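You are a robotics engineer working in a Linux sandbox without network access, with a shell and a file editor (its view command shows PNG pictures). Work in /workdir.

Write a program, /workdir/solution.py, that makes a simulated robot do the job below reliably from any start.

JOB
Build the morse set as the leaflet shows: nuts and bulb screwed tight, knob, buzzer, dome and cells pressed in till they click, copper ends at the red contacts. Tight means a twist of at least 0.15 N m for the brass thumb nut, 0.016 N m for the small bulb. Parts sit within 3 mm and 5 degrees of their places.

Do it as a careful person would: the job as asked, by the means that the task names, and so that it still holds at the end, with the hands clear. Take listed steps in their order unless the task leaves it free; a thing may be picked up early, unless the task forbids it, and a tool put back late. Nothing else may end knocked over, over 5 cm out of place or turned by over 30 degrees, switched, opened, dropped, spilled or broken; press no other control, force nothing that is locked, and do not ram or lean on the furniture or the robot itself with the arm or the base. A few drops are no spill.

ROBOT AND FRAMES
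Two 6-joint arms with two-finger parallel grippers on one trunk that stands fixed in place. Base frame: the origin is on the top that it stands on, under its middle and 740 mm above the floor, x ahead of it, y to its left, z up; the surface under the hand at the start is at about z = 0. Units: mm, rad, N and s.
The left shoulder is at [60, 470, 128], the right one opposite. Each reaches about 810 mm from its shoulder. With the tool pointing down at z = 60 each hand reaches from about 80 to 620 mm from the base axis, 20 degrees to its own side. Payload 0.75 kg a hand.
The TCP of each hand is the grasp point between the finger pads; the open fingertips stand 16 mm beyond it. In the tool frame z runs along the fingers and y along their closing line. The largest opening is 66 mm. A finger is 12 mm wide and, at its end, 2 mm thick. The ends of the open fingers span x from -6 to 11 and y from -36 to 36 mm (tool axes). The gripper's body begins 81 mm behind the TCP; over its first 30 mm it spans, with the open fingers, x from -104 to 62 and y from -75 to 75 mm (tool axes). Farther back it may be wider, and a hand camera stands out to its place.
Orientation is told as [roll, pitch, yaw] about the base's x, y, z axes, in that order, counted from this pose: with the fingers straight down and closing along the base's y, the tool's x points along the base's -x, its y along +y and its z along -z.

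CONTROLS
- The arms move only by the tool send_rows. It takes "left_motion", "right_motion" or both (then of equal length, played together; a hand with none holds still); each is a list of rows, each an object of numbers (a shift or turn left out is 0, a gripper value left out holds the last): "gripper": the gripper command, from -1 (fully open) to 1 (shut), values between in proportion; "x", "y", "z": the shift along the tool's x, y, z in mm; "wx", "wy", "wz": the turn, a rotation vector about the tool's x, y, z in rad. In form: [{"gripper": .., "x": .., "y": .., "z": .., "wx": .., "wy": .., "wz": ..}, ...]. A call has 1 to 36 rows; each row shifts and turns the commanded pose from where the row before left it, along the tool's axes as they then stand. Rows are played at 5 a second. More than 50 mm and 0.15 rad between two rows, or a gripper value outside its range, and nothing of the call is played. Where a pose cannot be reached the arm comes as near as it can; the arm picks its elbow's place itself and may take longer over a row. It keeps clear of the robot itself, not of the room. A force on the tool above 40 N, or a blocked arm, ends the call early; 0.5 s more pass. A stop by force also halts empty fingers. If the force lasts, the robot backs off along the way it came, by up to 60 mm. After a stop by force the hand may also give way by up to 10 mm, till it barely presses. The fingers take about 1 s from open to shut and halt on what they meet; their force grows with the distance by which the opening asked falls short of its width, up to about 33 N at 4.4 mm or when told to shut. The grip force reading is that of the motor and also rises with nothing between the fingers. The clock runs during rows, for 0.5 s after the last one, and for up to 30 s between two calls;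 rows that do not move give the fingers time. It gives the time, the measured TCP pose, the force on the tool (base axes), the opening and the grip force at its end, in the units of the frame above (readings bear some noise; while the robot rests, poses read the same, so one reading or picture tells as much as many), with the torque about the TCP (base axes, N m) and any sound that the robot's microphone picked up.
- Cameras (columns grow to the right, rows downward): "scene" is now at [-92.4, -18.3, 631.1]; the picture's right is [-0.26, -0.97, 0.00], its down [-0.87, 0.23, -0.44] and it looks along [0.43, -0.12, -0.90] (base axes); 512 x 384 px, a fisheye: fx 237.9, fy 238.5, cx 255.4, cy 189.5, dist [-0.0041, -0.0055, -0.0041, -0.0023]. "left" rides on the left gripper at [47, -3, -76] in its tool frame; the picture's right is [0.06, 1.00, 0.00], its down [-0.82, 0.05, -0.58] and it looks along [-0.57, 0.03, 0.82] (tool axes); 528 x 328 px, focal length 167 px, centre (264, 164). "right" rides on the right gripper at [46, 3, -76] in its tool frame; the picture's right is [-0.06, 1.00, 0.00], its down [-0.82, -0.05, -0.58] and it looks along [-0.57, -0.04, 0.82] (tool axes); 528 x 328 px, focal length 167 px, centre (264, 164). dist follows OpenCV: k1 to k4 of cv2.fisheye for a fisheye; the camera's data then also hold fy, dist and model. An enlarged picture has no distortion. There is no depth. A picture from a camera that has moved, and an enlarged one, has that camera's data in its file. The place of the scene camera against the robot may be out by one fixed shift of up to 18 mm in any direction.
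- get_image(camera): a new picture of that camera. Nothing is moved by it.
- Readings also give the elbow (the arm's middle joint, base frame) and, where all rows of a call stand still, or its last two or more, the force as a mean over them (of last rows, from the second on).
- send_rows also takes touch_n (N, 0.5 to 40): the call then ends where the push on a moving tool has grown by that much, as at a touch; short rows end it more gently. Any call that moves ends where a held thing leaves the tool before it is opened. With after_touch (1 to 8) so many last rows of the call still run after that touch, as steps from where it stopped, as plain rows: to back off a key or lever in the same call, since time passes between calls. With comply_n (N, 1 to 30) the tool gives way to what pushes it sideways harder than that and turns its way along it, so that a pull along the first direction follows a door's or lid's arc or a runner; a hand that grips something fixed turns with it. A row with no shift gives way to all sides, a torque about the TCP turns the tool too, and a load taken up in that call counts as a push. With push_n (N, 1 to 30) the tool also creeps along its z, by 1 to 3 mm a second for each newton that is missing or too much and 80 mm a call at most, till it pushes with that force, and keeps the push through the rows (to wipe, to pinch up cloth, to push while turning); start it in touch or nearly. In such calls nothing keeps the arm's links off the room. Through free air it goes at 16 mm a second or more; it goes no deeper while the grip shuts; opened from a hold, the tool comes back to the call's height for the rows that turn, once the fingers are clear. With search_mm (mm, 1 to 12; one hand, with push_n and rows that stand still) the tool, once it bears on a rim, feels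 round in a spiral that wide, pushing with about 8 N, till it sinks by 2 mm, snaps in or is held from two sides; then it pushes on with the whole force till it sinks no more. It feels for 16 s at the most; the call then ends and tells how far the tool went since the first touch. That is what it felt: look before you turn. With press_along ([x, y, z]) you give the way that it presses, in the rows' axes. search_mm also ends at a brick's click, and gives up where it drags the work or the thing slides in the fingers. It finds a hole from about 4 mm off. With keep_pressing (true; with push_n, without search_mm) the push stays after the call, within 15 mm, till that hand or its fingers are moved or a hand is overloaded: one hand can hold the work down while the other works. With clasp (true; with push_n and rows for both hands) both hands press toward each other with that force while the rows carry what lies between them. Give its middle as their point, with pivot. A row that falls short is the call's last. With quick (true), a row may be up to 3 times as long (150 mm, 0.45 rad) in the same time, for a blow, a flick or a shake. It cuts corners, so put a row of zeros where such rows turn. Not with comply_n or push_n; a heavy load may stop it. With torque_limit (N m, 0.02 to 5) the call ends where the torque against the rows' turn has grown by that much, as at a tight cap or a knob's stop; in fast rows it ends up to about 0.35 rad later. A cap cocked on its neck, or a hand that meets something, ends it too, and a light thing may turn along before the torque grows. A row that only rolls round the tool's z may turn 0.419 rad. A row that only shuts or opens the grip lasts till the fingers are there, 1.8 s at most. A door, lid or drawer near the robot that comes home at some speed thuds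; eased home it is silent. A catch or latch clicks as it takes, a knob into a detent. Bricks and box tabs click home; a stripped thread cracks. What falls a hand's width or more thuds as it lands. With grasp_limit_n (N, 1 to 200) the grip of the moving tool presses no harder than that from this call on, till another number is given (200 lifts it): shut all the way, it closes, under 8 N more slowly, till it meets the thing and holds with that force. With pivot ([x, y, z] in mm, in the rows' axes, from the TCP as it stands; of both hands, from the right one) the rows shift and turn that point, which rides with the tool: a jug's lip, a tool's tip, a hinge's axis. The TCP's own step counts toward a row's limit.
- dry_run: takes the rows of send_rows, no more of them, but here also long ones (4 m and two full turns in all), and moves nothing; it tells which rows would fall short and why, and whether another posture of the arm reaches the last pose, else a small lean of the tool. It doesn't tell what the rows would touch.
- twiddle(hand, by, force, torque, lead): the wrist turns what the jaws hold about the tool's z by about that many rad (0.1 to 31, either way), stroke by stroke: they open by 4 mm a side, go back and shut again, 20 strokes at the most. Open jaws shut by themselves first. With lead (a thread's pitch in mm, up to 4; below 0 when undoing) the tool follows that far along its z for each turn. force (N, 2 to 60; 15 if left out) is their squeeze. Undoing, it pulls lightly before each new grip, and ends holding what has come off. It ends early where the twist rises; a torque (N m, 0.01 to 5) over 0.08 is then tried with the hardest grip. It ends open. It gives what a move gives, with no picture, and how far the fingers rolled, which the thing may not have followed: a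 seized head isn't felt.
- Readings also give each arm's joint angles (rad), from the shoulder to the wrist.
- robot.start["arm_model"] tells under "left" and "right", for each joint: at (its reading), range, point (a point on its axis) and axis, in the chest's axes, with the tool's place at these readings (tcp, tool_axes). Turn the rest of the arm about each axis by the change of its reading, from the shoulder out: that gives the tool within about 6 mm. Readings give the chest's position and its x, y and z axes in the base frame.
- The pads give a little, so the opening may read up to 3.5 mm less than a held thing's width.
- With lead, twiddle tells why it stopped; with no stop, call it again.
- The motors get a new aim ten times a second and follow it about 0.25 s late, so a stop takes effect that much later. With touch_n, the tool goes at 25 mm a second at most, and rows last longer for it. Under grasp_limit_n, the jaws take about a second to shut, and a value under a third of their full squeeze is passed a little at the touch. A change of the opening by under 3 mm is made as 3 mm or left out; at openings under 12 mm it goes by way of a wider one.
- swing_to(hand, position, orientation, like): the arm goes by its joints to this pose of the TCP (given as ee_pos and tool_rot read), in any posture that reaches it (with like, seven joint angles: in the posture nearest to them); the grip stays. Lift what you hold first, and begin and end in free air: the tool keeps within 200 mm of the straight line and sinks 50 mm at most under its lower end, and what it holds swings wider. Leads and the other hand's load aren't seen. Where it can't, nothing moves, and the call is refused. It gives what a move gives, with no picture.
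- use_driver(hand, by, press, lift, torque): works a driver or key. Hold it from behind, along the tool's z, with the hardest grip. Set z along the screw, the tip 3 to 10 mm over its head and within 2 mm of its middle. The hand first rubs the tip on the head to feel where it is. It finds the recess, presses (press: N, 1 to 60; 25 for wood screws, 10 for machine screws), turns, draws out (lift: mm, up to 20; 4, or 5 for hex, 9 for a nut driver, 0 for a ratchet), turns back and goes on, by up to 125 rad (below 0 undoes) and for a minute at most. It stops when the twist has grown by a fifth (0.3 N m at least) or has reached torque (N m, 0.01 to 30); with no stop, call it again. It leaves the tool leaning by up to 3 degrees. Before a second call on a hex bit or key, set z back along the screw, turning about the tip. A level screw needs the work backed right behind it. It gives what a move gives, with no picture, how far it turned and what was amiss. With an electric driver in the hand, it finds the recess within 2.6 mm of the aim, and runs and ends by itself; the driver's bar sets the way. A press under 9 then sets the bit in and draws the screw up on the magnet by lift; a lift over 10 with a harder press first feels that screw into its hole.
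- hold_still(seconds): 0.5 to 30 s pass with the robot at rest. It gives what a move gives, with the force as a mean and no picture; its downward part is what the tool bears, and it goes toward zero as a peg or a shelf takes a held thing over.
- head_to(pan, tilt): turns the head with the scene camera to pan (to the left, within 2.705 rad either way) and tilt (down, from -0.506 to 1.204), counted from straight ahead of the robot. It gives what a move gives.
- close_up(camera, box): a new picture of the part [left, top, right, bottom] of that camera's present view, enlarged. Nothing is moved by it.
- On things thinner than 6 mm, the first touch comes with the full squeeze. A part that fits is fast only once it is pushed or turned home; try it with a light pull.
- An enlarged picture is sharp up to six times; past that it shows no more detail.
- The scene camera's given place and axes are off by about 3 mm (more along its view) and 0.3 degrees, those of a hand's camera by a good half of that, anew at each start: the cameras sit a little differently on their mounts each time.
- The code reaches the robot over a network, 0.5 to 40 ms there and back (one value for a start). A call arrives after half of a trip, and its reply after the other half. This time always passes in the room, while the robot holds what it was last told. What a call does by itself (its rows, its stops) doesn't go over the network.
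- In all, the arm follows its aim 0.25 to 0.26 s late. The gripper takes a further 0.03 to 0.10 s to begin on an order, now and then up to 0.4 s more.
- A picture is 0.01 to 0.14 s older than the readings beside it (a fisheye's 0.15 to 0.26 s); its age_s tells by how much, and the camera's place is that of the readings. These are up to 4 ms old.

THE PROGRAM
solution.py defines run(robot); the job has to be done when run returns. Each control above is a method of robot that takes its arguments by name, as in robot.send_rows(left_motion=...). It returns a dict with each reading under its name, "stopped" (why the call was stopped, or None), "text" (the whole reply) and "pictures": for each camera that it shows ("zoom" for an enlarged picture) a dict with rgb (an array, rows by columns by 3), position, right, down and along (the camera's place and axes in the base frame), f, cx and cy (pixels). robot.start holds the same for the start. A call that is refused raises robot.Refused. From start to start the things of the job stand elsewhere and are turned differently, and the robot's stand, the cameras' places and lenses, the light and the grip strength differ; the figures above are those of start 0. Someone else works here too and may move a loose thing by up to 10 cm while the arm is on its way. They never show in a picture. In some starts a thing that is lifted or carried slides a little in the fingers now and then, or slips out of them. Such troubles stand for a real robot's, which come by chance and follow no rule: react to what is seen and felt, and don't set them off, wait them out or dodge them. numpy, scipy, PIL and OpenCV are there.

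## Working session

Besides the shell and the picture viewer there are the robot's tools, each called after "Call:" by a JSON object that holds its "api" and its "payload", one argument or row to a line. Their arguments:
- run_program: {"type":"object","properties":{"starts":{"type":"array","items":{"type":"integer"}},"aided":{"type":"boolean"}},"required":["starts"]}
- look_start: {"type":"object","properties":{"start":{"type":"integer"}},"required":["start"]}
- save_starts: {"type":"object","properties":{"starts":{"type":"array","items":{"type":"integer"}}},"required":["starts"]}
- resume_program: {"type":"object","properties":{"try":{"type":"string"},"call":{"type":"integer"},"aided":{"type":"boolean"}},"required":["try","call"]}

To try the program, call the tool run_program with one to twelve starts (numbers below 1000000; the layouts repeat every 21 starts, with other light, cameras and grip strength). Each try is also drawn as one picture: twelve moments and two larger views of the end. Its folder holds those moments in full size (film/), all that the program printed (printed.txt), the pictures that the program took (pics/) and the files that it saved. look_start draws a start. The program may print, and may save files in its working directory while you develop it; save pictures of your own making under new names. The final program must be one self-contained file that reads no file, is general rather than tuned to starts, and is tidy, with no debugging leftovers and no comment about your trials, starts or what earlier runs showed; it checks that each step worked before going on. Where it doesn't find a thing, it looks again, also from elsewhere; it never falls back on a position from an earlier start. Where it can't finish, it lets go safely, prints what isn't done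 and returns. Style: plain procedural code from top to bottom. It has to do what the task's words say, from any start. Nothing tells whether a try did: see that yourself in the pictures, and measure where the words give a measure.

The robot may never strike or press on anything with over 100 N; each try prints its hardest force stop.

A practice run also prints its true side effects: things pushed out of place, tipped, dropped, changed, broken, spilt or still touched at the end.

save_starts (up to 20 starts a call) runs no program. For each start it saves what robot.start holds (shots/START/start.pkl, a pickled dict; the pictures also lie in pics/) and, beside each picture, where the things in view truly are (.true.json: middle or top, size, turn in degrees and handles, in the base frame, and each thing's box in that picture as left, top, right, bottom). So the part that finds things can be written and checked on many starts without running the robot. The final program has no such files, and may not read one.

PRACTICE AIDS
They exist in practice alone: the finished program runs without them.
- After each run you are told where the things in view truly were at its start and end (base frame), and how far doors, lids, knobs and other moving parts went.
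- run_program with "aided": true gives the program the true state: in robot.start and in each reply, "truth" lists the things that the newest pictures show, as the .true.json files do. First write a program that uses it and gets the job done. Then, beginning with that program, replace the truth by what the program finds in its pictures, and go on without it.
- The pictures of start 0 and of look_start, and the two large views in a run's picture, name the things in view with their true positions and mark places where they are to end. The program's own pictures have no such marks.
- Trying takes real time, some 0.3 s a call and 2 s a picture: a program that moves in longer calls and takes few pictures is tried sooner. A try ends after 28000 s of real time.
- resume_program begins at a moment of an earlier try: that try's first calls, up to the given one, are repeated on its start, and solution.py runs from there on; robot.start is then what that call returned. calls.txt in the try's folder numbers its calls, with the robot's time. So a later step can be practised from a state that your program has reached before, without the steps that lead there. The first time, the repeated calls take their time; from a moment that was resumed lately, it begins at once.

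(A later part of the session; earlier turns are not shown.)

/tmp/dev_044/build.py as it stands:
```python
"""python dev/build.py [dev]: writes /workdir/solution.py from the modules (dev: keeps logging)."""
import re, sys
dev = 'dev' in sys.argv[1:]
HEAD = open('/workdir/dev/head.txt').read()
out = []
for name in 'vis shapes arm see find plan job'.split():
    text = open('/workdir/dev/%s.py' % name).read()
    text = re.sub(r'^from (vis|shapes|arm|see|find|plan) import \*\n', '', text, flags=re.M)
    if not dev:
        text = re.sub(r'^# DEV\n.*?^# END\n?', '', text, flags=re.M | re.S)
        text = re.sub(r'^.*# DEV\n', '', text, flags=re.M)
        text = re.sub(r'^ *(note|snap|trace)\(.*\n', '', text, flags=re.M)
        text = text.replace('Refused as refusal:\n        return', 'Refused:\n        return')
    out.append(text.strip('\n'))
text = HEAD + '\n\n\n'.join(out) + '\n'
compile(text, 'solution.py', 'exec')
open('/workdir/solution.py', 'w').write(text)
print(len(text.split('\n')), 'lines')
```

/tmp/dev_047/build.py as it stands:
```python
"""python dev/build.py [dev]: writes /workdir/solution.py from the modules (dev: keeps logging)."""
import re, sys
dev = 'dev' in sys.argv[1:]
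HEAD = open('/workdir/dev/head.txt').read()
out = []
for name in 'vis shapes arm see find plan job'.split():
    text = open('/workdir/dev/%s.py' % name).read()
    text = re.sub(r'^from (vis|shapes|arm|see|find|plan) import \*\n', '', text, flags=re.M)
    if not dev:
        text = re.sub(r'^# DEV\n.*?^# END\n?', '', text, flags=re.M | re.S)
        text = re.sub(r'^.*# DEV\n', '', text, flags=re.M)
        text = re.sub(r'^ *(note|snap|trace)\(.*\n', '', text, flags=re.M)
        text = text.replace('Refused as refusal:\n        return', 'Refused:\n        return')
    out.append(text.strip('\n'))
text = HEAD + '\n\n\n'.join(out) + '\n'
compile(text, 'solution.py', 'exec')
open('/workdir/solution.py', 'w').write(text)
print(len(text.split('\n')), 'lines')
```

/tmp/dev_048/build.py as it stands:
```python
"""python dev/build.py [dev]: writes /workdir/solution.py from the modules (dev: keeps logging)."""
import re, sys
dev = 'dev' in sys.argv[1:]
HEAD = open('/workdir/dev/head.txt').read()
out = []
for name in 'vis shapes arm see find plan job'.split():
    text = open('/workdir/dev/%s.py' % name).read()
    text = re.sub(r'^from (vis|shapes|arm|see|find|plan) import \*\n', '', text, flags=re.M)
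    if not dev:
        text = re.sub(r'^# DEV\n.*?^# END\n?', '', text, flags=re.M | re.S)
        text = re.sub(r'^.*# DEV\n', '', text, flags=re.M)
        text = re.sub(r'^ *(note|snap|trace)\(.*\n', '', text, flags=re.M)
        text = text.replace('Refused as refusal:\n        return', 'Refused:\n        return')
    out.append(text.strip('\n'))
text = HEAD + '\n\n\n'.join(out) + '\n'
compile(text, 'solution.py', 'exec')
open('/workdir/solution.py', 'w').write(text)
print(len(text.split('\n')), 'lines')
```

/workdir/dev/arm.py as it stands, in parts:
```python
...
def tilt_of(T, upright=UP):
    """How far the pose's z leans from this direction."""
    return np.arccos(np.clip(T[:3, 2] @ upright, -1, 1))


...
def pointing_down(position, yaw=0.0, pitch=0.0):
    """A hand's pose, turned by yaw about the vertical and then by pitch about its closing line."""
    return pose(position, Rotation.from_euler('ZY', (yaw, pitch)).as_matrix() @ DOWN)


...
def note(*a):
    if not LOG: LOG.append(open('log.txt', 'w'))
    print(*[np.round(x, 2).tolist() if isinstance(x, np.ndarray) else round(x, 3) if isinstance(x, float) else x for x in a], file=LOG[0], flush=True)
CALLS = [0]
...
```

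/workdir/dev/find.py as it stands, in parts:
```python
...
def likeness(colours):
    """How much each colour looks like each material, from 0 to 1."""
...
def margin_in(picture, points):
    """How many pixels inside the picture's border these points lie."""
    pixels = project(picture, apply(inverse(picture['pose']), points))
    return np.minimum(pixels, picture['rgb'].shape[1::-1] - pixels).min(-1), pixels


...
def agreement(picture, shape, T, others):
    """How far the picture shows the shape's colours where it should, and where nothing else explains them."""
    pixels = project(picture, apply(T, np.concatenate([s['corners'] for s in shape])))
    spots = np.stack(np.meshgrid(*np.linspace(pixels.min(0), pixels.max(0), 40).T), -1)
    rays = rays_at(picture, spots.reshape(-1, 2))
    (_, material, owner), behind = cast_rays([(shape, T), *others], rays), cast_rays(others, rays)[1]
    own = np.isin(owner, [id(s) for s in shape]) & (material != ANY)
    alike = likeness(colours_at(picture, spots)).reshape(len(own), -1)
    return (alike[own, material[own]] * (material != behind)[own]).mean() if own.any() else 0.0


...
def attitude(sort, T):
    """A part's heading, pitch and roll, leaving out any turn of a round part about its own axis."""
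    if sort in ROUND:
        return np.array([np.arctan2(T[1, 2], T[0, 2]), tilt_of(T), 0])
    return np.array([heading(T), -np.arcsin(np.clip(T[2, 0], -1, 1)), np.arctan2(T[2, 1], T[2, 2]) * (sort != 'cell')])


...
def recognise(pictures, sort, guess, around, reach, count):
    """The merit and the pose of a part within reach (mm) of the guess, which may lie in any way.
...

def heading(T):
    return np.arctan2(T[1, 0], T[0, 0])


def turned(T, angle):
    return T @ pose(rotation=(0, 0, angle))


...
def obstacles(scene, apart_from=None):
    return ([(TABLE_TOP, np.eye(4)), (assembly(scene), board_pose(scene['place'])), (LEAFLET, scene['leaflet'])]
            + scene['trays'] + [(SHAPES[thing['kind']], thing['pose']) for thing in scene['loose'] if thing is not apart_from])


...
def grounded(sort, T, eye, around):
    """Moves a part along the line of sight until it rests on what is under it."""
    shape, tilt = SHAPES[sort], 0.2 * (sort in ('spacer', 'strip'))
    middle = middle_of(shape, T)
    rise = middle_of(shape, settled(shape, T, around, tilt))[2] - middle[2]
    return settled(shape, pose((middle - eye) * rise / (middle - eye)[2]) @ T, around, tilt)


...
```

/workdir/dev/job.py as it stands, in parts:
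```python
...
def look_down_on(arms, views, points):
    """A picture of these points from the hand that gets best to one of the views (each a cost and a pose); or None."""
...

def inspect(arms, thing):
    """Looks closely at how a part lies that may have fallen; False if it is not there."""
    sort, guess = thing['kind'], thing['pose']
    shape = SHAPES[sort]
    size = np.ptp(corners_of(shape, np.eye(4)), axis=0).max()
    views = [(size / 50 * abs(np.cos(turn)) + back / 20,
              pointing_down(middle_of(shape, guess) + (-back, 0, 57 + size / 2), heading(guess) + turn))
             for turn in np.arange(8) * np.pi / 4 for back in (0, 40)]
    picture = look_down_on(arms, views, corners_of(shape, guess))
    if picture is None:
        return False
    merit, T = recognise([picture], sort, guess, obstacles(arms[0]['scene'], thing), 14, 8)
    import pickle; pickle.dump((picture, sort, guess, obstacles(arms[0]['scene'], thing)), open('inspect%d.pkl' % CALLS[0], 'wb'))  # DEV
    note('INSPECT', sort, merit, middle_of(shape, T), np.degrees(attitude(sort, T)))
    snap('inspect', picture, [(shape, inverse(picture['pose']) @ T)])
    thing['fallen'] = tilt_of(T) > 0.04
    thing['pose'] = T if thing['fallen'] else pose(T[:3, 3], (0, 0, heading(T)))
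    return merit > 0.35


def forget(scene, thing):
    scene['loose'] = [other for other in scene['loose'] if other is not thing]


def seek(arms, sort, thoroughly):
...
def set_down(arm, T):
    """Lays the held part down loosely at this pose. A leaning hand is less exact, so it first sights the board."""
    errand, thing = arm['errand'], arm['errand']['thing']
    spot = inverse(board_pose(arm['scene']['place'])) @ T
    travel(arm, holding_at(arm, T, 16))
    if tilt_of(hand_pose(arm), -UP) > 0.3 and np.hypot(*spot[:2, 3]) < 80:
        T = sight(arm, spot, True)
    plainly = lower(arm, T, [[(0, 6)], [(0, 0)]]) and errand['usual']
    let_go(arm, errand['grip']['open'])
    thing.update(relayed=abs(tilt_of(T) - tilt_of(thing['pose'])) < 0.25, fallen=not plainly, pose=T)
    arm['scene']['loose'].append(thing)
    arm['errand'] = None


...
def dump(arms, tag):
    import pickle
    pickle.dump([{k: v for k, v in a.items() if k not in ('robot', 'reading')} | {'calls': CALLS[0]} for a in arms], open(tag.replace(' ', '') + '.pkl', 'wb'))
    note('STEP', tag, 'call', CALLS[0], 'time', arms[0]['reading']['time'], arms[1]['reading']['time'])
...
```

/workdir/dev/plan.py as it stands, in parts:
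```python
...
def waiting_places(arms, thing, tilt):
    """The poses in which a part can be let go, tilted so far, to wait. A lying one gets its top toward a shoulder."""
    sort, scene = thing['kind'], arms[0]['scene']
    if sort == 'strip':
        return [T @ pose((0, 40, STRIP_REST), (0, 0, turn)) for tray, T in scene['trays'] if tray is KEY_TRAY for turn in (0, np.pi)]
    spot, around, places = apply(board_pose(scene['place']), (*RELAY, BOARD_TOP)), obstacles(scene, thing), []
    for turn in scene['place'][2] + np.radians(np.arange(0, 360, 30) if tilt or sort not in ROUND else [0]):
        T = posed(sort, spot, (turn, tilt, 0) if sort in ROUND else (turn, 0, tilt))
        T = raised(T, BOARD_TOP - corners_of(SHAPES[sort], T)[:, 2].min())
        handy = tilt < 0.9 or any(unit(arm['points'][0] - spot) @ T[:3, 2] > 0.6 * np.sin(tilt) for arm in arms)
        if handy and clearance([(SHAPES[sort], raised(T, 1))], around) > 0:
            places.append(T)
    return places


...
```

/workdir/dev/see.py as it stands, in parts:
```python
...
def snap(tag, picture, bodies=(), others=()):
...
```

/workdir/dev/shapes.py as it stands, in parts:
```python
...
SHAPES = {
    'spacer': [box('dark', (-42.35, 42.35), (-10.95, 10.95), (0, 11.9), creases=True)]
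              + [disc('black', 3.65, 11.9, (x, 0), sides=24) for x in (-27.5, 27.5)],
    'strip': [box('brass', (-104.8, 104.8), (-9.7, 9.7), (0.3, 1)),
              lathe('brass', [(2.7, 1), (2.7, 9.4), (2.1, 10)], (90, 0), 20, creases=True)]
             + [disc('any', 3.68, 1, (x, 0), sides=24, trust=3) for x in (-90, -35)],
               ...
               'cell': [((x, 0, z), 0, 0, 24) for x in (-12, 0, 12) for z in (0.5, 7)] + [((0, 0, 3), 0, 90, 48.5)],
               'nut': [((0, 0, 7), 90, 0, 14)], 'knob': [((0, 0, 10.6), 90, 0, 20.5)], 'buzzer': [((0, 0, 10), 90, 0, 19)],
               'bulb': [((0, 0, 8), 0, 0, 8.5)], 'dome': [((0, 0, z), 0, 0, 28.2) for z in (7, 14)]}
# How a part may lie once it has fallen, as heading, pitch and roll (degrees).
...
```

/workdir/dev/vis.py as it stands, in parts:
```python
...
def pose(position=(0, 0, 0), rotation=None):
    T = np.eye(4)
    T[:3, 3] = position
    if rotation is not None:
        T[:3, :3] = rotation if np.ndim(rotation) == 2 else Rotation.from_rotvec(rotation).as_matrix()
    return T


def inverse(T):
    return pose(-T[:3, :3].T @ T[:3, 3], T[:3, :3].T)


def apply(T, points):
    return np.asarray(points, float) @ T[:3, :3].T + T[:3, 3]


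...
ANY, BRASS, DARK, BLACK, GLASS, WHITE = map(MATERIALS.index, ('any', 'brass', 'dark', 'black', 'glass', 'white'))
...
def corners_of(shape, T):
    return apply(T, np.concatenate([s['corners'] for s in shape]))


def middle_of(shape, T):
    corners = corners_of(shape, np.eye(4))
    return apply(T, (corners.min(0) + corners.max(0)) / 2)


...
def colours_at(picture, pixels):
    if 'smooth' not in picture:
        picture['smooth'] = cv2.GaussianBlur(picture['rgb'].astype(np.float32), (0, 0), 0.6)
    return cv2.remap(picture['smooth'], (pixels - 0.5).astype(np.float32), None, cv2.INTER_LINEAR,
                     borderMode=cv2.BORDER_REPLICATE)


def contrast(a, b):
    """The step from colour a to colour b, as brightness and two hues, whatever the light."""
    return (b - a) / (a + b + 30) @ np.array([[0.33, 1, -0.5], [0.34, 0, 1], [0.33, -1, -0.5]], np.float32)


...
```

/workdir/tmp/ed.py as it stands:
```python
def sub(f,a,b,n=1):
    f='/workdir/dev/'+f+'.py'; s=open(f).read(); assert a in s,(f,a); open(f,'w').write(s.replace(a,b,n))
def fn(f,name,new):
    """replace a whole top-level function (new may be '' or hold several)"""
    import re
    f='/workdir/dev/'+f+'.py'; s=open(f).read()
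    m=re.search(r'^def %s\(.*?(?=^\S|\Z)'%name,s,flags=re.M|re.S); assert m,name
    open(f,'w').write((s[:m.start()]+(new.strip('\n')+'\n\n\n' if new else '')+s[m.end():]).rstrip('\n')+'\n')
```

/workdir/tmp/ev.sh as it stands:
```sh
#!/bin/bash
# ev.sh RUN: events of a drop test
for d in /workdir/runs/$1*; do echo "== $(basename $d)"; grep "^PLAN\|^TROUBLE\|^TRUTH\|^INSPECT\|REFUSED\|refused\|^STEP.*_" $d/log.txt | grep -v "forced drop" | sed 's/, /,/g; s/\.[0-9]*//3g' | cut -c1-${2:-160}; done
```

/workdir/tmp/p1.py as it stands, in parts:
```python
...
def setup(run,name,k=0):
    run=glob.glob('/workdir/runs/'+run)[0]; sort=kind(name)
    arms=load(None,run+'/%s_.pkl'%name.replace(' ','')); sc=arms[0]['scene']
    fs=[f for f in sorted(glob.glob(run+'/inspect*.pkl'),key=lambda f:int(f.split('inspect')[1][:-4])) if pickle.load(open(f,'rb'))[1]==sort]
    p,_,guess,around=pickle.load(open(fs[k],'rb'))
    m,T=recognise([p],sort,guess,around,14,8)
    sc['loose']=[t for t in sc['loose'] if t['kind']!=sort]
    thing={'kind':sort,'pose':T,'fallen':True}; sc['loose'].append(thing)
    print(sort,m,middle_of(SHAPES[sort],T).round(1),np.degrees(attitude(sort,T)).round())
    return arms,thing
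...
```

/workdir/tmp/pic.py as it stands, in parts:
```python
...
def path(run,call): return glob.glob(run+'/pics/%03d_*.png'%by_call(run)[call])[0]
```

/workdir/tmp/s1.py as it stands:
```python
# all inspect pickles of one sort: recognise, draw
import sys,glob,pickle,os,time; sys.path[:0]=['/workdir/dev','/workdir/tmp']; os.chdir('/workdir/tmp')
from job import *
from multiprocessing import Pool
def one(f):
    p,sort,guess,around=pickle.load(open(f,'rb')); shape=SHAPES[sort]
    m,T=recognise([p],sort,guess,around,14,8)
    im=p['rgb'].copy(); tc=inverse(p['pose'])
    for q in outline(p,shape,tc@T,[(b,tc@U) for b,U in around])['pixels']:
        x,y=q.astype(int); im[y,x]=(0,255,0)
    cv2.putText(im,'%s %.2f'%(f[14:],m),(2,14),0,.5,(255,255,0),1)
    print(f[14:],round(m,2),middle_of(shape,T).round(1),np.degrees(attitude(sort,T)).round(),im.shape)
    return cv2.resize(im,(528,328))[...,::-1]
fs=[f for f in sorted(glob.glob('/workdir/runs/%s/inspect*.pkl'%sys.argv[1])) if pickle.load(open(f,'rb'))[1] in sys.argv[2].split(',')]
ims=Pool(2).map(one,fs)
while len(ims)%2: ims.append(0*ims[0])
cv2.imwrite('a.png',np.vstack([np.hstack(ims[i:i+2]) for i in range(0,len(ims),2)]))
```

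View /workdir/tmp/a.png

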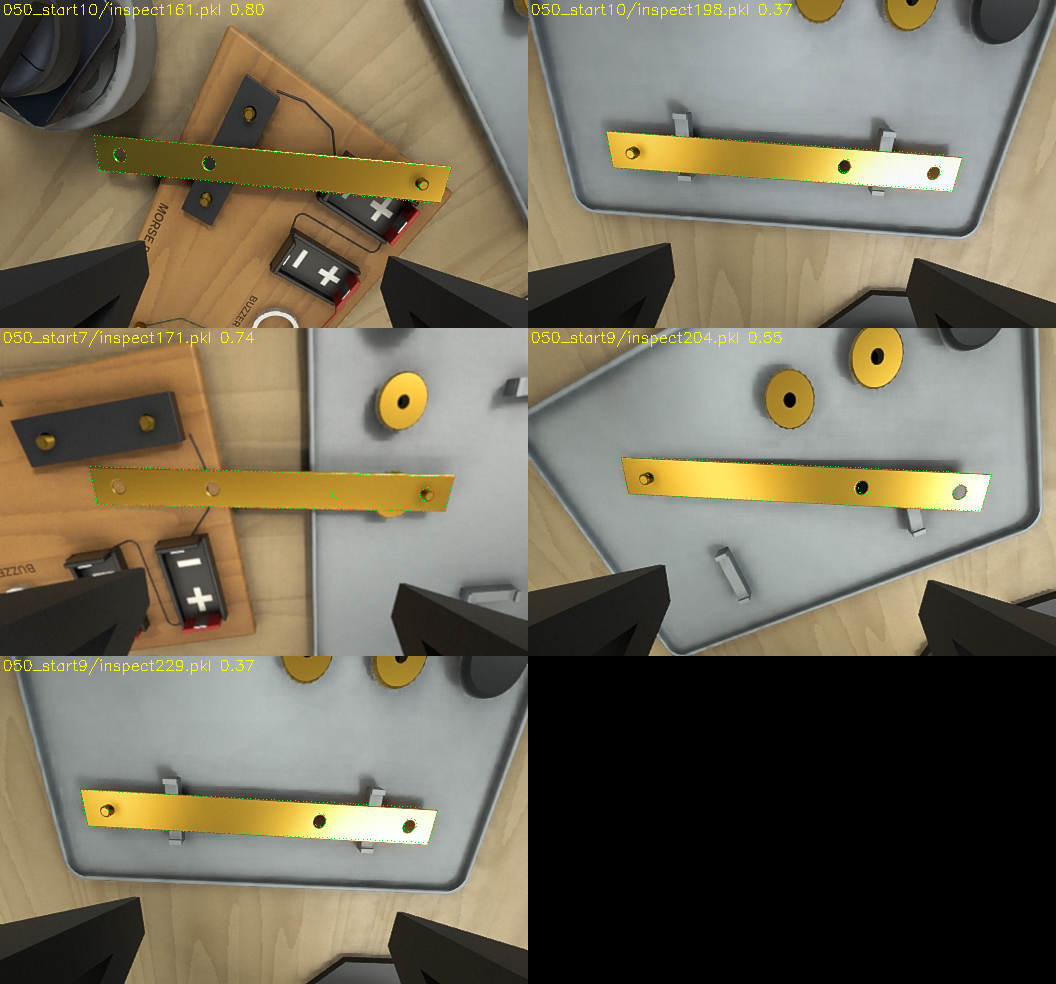

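```bash
cd /workdir && cp -r dev /tmp/dev_050 && cat tmp/ed.py && python - <<'EOF'
import sys; sys.path.insert(0,'tmp')
from ed import *
sub('find', """    alike = likeness(colours_at(picture, spots)).reshape(len(own), -1)
""", """    colours = colours_at(picture, spots).reshape(-1, 3)
    alike = likeness(colours)
    alike[colours[:, 0] > 240, BRASS] = 1  # brass glares
""")
sub('find', """def heading(T):""", """def end_for_end(picture, T):
    \"\"\"The strip's pose, or the same with its ends swapped: whichever has its inner hole where the picture shows one.\"\"\"
    rings = np.array([[(r * np.cos(a) - 35, r * np.sin(a), 1) for a in np.arange(16) * np.pi / 8] for r in (1, 2.5, 4, 5.5)])

    def unevenness(U):
        colours = colours_at(picture, margin_in(picture, apply(U, rings))[1])
        return np.abs(contrast(colours[:-1], colours[1:])).sum()

    print(unevenness(T), unevenness(turned(T, np.pi)))  # DEV
    return max((T, turned(T, np.pi)), key=unevenness)


def heading(T):""")
sub('job', """    import pickle; pickle.dump((picture, sort, guess""", """    if sort == 'strip':
        T = end_for_end(picture, T)
    import pickle; pickle.dump((picture, sort, guess""")
sub('job', "[[(0, 6)], [(0, 0)]]", "[[(0, 6)], [(0, 0.8)]]")
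EOF
sed -i 's/^    im=p\[.rgb.\].copy(); tc/    if sort=="strip": T=end_for_end(p,T)\n&/' tmp/s1.py
OMP_NUM_THREADS=1 python tmp/s1.py '0*' strip; OMP_NUM_THREADS=1 N=12 python tmp/p1.py 050_start10 knob; tmp/ev.sh 050_start10 | tail -12
```

```text
def sub(f,a,b,n=1):
    f='/workdir/dev/'+f+'.py'; s=open(f).read(); assert a in s,(f,a); open(f,'w').write(s.replace(a,b,n))
def fn(f,name,new):
    """replace a whole top-level function (new may be '' or hold several)"""
    import re
    f='/workdir/dev/'+f+'.py'; s=open(f).read()
    m=re.search(r'^def %s\(.*?(?=^\S|\Z)'%name,s,flags=re.M|re.S); assert m,name
    open(f,'w').write((s[:m.start()]+(new.strip('\n')+'\n\n\n' if new else '')+s[m.end():]).rstrip('\n')+'\n')
18.243076 0.60352474
050_start10/inspect198.pkl 0.57 [180.7 277.8  21.4] [-1.  0.  0.] (328, 528, 3)
19.550198 0.8625859
050_start9/inspect204.pkl 0.69 [158.2 231.6  18.3] [-24.   3.  11.] (328, 528, 3)
16.203552 0.563488
050_start10/inspect161.pkl 0.8 [134.5  37.9  39.4] [44. -6. -3.] (328, 528, 3)
0.64591575 2.983371
050_start7/inspect171.pkl 0.74 [155.6 129.3  23.7] [85.  5. -0.] (328, 528, 3)
18.344772 0.47096723
050_start9/inspect229.pkl 0.55 [169.5 268.5  21.3] [0. 0. 0.] (328, 528, 3)
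knob 0.7686983088829689 [163.9  12.   26.3] [ 64. 180.   0.]
room fingers tilt yaw point width awk
[[   0.4    0.4    0.  -145.8    0.     0.    15.5   28.5    2.5    2.5]
 [   0.4    0.4    0.    34.2    0.     0.    15.5   28.5    0.6    0.6]
 [   0.4    0.4    0.  -175.8    0.     0.    15.5   28.5    3.1    3.1]
 [   0.4    0.4    0.     4.2    0.     0.    15.5   28.5    0.1    0.1]
 [  -0.2   -0.2   10.  -145.8    0.     0.    15.5   28.5    2.7    2.7]
 [  -0.2   -0.2   10.     4.2    0.     0.    15.5   28.5    0.2    0.2]
 [  -0.2   -0.2   10.  -175.9    0.     0.    15.5   28.5    3.2    3.2]
 [  -0.2   -0.2   10.   154.1    0.     0.    15.5   28.5    2.8    2.8]
 [  -0.4   -0.4   10.   -25.8    0.     0.    15.5   28.5    0.6    0.6]
 [  -0.5   -0.5   10.  -145.8    0.     0.    15.5   28.5    2.7    2.7]
 [  -0.5   -0.5   10.    34.2    0.     0.    15.5   28.5    0.7    0.7]
 [  -0.5   -0.5   10.  -175.8    0.     0.    15.5   28.5    3.2    3.2]]
no hand can take the knob where it lies
4.5 s
PLAN nut 1 left direct True 18 yaw [115.86,46.1] tilt [0,0] grip [0,0,9] 24
PLAN knob left relay 0 True 6 yaw [0.25,-45.27] tilt [0,0] grip [0,0,15] 28
TRUTH knob [156.0,11.0,29] yaw 101 tilt 180
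STEP knob_ call 428 time 731.3 723.8
INSPECT knob 0.769 [163.94,11,26] [64,179,0]
TROUBLE knob no hand can take the knob where it lies call 438
TRUTH knob [156.0,11.0,29] yaw 101 tilt 180
INSPECT knob 0.788 [164.13,12,26] [34,179,0]
TROUBLE knob no hand can take the knob where it lies call 459
TRUTH knob [156.0,11.0,29] yaw 101 tilt 180
INSPECT knob 0.779 [163.99,12,26] [32,179,0]
TROUBLE knob no hand can take the knob where it lies call 480
```

```bash
cd /workdir && sed -i '/print(unevenness/d' dev/find.py && OMP_NUM_THREADS=1 python tmp/s1.py '050*' knob,nut; grep -n "TRUTH\|INSPECT" runs/050_start10/log.txt | head -12 | cut -c1-120
```

```text
050_start10/inspect438.pkl 0.77 [163.9  12.   26.3] [ 64. 180.   0.] (328, 528, 3)
050_start10/inspect480.pkl 0.78 [164.   12.   26.5] [ 32. 180.   0.] (328, 528, 3)
050_start9/inspect474.pkl 0.71 [121.9 -46.3  36.9] [110.  90.   0.] (328, 528, 3)
050_start10/inspect268.pkl 0.63 [93.6 91.1  8. ] [-34.   0.   0.] (328, 528, 3)
050_start10/inspect459.pkl 0.79 [164.1  12.1  26.5] [ 35. 180.   0.] (328, 528, 3)
050_start9/inspect304.pkl 0.75 [ 98.5 112.2   7.7] [-141.    0.    0.] (328, 528, 3)
050_start9/inspect523.pkl 0.99 [133.7 -56.7  28.3] [-68.   0.   0.] (328, 528, 3)
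83:TRUTH spacer [219.0, 179.0, 10.0] yaw 17.0 tilt 0
101:INSPECT spacer 0.934 [226.44, 180.58, 9.3] [16.78, -0.03, -0.0]
130:TRUTH spacer [252.0, 213.0, 10.0] yaw 16.0 tilt 0
133:INSPECT spacer 0.969 [258.83, 214.12, 8.94] [15.47, -0.03, -0.09]
231:TRUTH strip [127.0, 36.0, 39.0] yaw 44.0 tilt 7
249:INSPECT strip 0.803 [134.5, 37.92, 39.38] [43.77, -6.21, -3.29]
294:TRUTH strip [172.0, 277.0, 21.0] yaw -1.0 tilt 0
297:INSPECT strip 0.373 [180.67, 277.78, 21.41] [-0.76, 0.0, 0.04]
393:TRUTH nut 1 [86.0, 90.0, 7.0] yaw -49.0 tilt 0
394:TRUTH nut 1 [114.0, 199.0, 11.0] yaw 89.0 tilt 0
412:INSPECT nut 0.632 [93.58, 91.14, 7.99] [-34.14, 0.01, 0.0]
697:TRUTH knob [156.0, 11.0, 29.0] yaw 101.0 tilt 180
```

View /workdir/tmp/a.png

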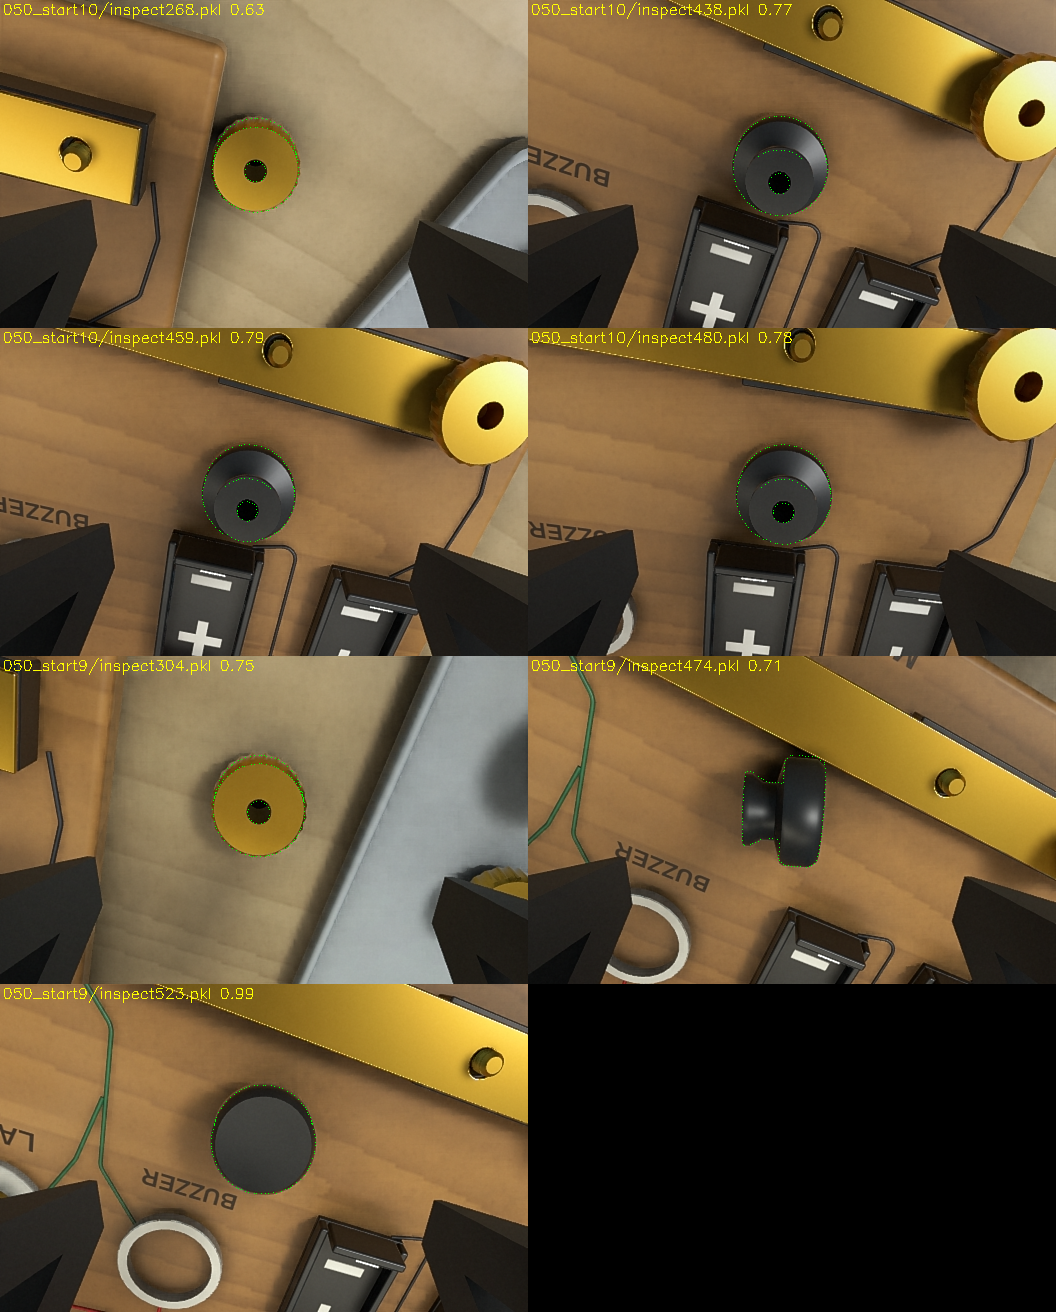

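```bash
cd /workdir && python - <<'EOF'
import sys; sys.path.insert(0,'tmp')
from ed import *
sub('shapes', """'nut': [((0, 0, 7), 90, 0, 14)], 'knob': [((0, 0, 10.6), 90, 0, 20.5)], 'buzzer': [((0, 0, 10), 90, 0, 19)],
               'bulb':""", """'nut': [((0, 0, 6), 0, 0, 24.1), ((0, 0, 7), 90, 0, 14)],
               'knob': [((0, 0, 13), 0, 0, 28.5), ((0, 0, 10.6), 90, 0, 20.5)],
               'buzzer': [((0, 0, 10), 90, 0, 19)], 'bulb':""")
fn('job', 'inspect', '''
def inspect(arms, thing):
    """Looks closely at how a part lies that may have fallen; False if it is not there."""
    sort, guess = thing['kind'], thing['pose']
    shape, around = SHAPES[sort], obstacles(arms[0]['scene'], thing)
    size = np.ptp(corners_of(shape, np.eye(4)), axis=0).max()
    views = [(size / 50 * abs(np.cos(turn)) + back / 20,
              pointing_down(middle_of(shape, guess) + (-back, 0, 57 + size / 2), heading(guess) + turn))
             for turn in np.arange(8) * np.pi / 4 for back in (0, 40)]
    picture = look_down_on(arms, views, corners_of(shape, guess))
    if picture is None:
        return False
    merit, T = recognise([picture], sort, guess, around, 14, 8)
    if sort == 'strip':
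        T = end_for_end(picture, T)
    else:
        T = max(T, grounded(sort, T, picture['pose'][:3, 3], around), key=lambda U: middle_of(shape, U)[2])
    import pickle; pickle.dump((picture, sort, guess, around), open('inspect%d.pkl' % CALLS[0], 'wb'))  # DEV
    note('INSPECT', sort, merit, middle_of(shape, T), np.degrees(attitude(sort, T)))
    snap('inspect', picture, [(shape, inverse(picture['pose']) @ T)])
    thing['fallen'] = tilt_of(T) > 0.04
    thing['pose'] = T if thing['fallen'] else pose(T[:3, 3], (0, 0, heading(T)))
    return merit > 0.35
''')
EOF
sed -i "s/^    m,T=recognise(\[p\],sort,guess,around,14,8)/&\n    if sort!='strip': T=max(T,grounded(sort,T,p['pose'][:3,3],around),key=lambda U: middle_of(SHAPES[sort],U)[2])/" tmp/p1.py
OMP_NUM_THREADS=1 N=5 python tmp/p1.py 050_start10 knob; python dev/build.py dev; cat tmp/sum.sh; cat tmp/x_slip.py
```

```text
knob 0.7686983088829689 [163.3  11.6  28.6] [ 64. 180.   0.]
room fingers tilt yaw point width awk
[[   5.2    5.2    0.  -175.8    0.     0.    13.    28.5    3.1    3.1]
 [   5.2    5.2    0.     4.2    0.     0.    13.    28.5    0.1    0.1]
 [   4.6    4.6   10.  -145.8    0.     0.    13.    28.5    2.7    2.7]
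 [   4.6    4.6   10.     4.2    0.     0.    13.    28.5    0.2    0.2]
 [   4.5    4.5   10.  -175.9    0.     0.    13.    28.5    3.2    3.2]]
PLAN knob left relay 89 False 2 yaw [   4.2 -104.9] tilt [40. 50.] grip [ 0.  0. 13.] 28.5
3.4 s
1850 lines
#!/bin/bash
# sum.sh RUN: one block per start with steps, plans and troubles
for d in /workdir/runs/$1*; do echo "== $(basename $d) $(wc -l < $d/calls.txt) calls"; grep "^PLAN.*relay\|^TROUBLE\|REFUSED\|refused" $d/log.txt | cut -c1-${2:-200}; done


import random
def run(robot):
    global send, travel
    scene = {'place': np.array([170.0, 0, -np.pi / 2]), 'leaflet': pose((400, 0, 0)), 'trays': [], 'loose': [],
             'fitted': {}, 'seats': dict(SEATS)}
    arms = [new_arm(robot, hand, scene) for hand in HANDS]
    rnd = random.Random(int(robot.start['left_ee_pos'][0] * 10) + SEED)
    plain_send, plain_travel, dropped = send, travel, set()
    def dropping(arm, rows, **o):
        k = rnd.randrange(0, max(1, min(30, len(rows) - 6)))
        rows = rows[:k + 2]
        rows[k].update(jaws(arm['width'] + 8))
        plain_send(arm, rows, **o)
        plain_send(arm, [jaws(0), {'x': 0}])
        note('DROP', arm['held'][0], k)
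        after_stop(arm)
        raise Trouble('forced drop')
    def travelling(arm, target, opening=None):
        global send
        if arm['held'] and arm['held'][0] in DROPS and arm['held'][0] not in dropped:
            dropped.add(arm['held'][0])
            if TUMBLE:
                here = hand_pose(arm)
                for _ in range(20):
                    spot = here[:3, 3] + rnd.random() * (target - here)[:3, 3]; spot[2] = rnd.uniform(75, 95)
                    T = pose(spot, Rotation.from_euler('ZY', (rnd.uniform(-1.5, 1.5), rnd.choice((-1, 1)) * rnd.uniform(0.6, 1.0))).as_matrix() @ DOWN)
                    if kind(arm['held'][0]) == 'spacer': T = pose(spot, Rotation.from_euler('ZX', (rnd.uniform(-1, 1), rnd.choice((-1, 1)) * 0.8)).as_matrix() @ DOWN)
                    if clearance([(GRIPPER_BODY, T)], obstacles(scene)) > 5 and route(arm, T) is not None: break
                plain_travel(arm, T); set_fingers(arm, 60); set_fingers(arm, 0)
                raise Trouble('forced drop')
            send = dropping
        try: plain_travel(arm, target, opening)
        finally: send = plain_send
    travel = travelling
    for name in ORDER:
        dump(arms, name)
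        for attempt in range(4):
            try:
                if attempt:
                    back_off(arms, 2)
                    survey(arms, kind(name), 0.2 * (attempt % 3 - 1))
                    if TRUTH: show_truth(robot, name)
                    if attempt == 1: dump(arms, name + '_')
                elif not scene['loose']:
                    survey(arms)
                fit_part(arms, name, attempt)
                break
            except (Trouble, robot.Refused) as trouble:
                note('TROUBLE', name, trouble, 'call', CALLS[0])
        else:
            print('FAILED', name)
            try: back_off(arms, 0)
            except Trouble: pass
            for arm in arms: arm['errand'] = arm['held'] = None
            if name in ('spacer', 'strip'): break
    finish(arms)
NAMES={'spacer':'spacer block','strip':'brass strip','nut':'brass thumb nut','cell':'round cell','knob':'key knob','buzzer':'buzzer','bulb':'small bulb','dome':'lamp dome'}
def show_truth(robot, name):
    r = robot.get_image(camera='scene'); CALLS[0] += 1
    tr = r.get('truth') or []
    for t in tr['things'] if isinstance(tr, dict) else tr:
        if t['name'] == NAMES[kind(name)]: note('TRUTH', name, t['centre'], 'yaw', t['yaw'], 'tilt', t['tilt'])
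TRUTH = True; TUMBLE = False
```

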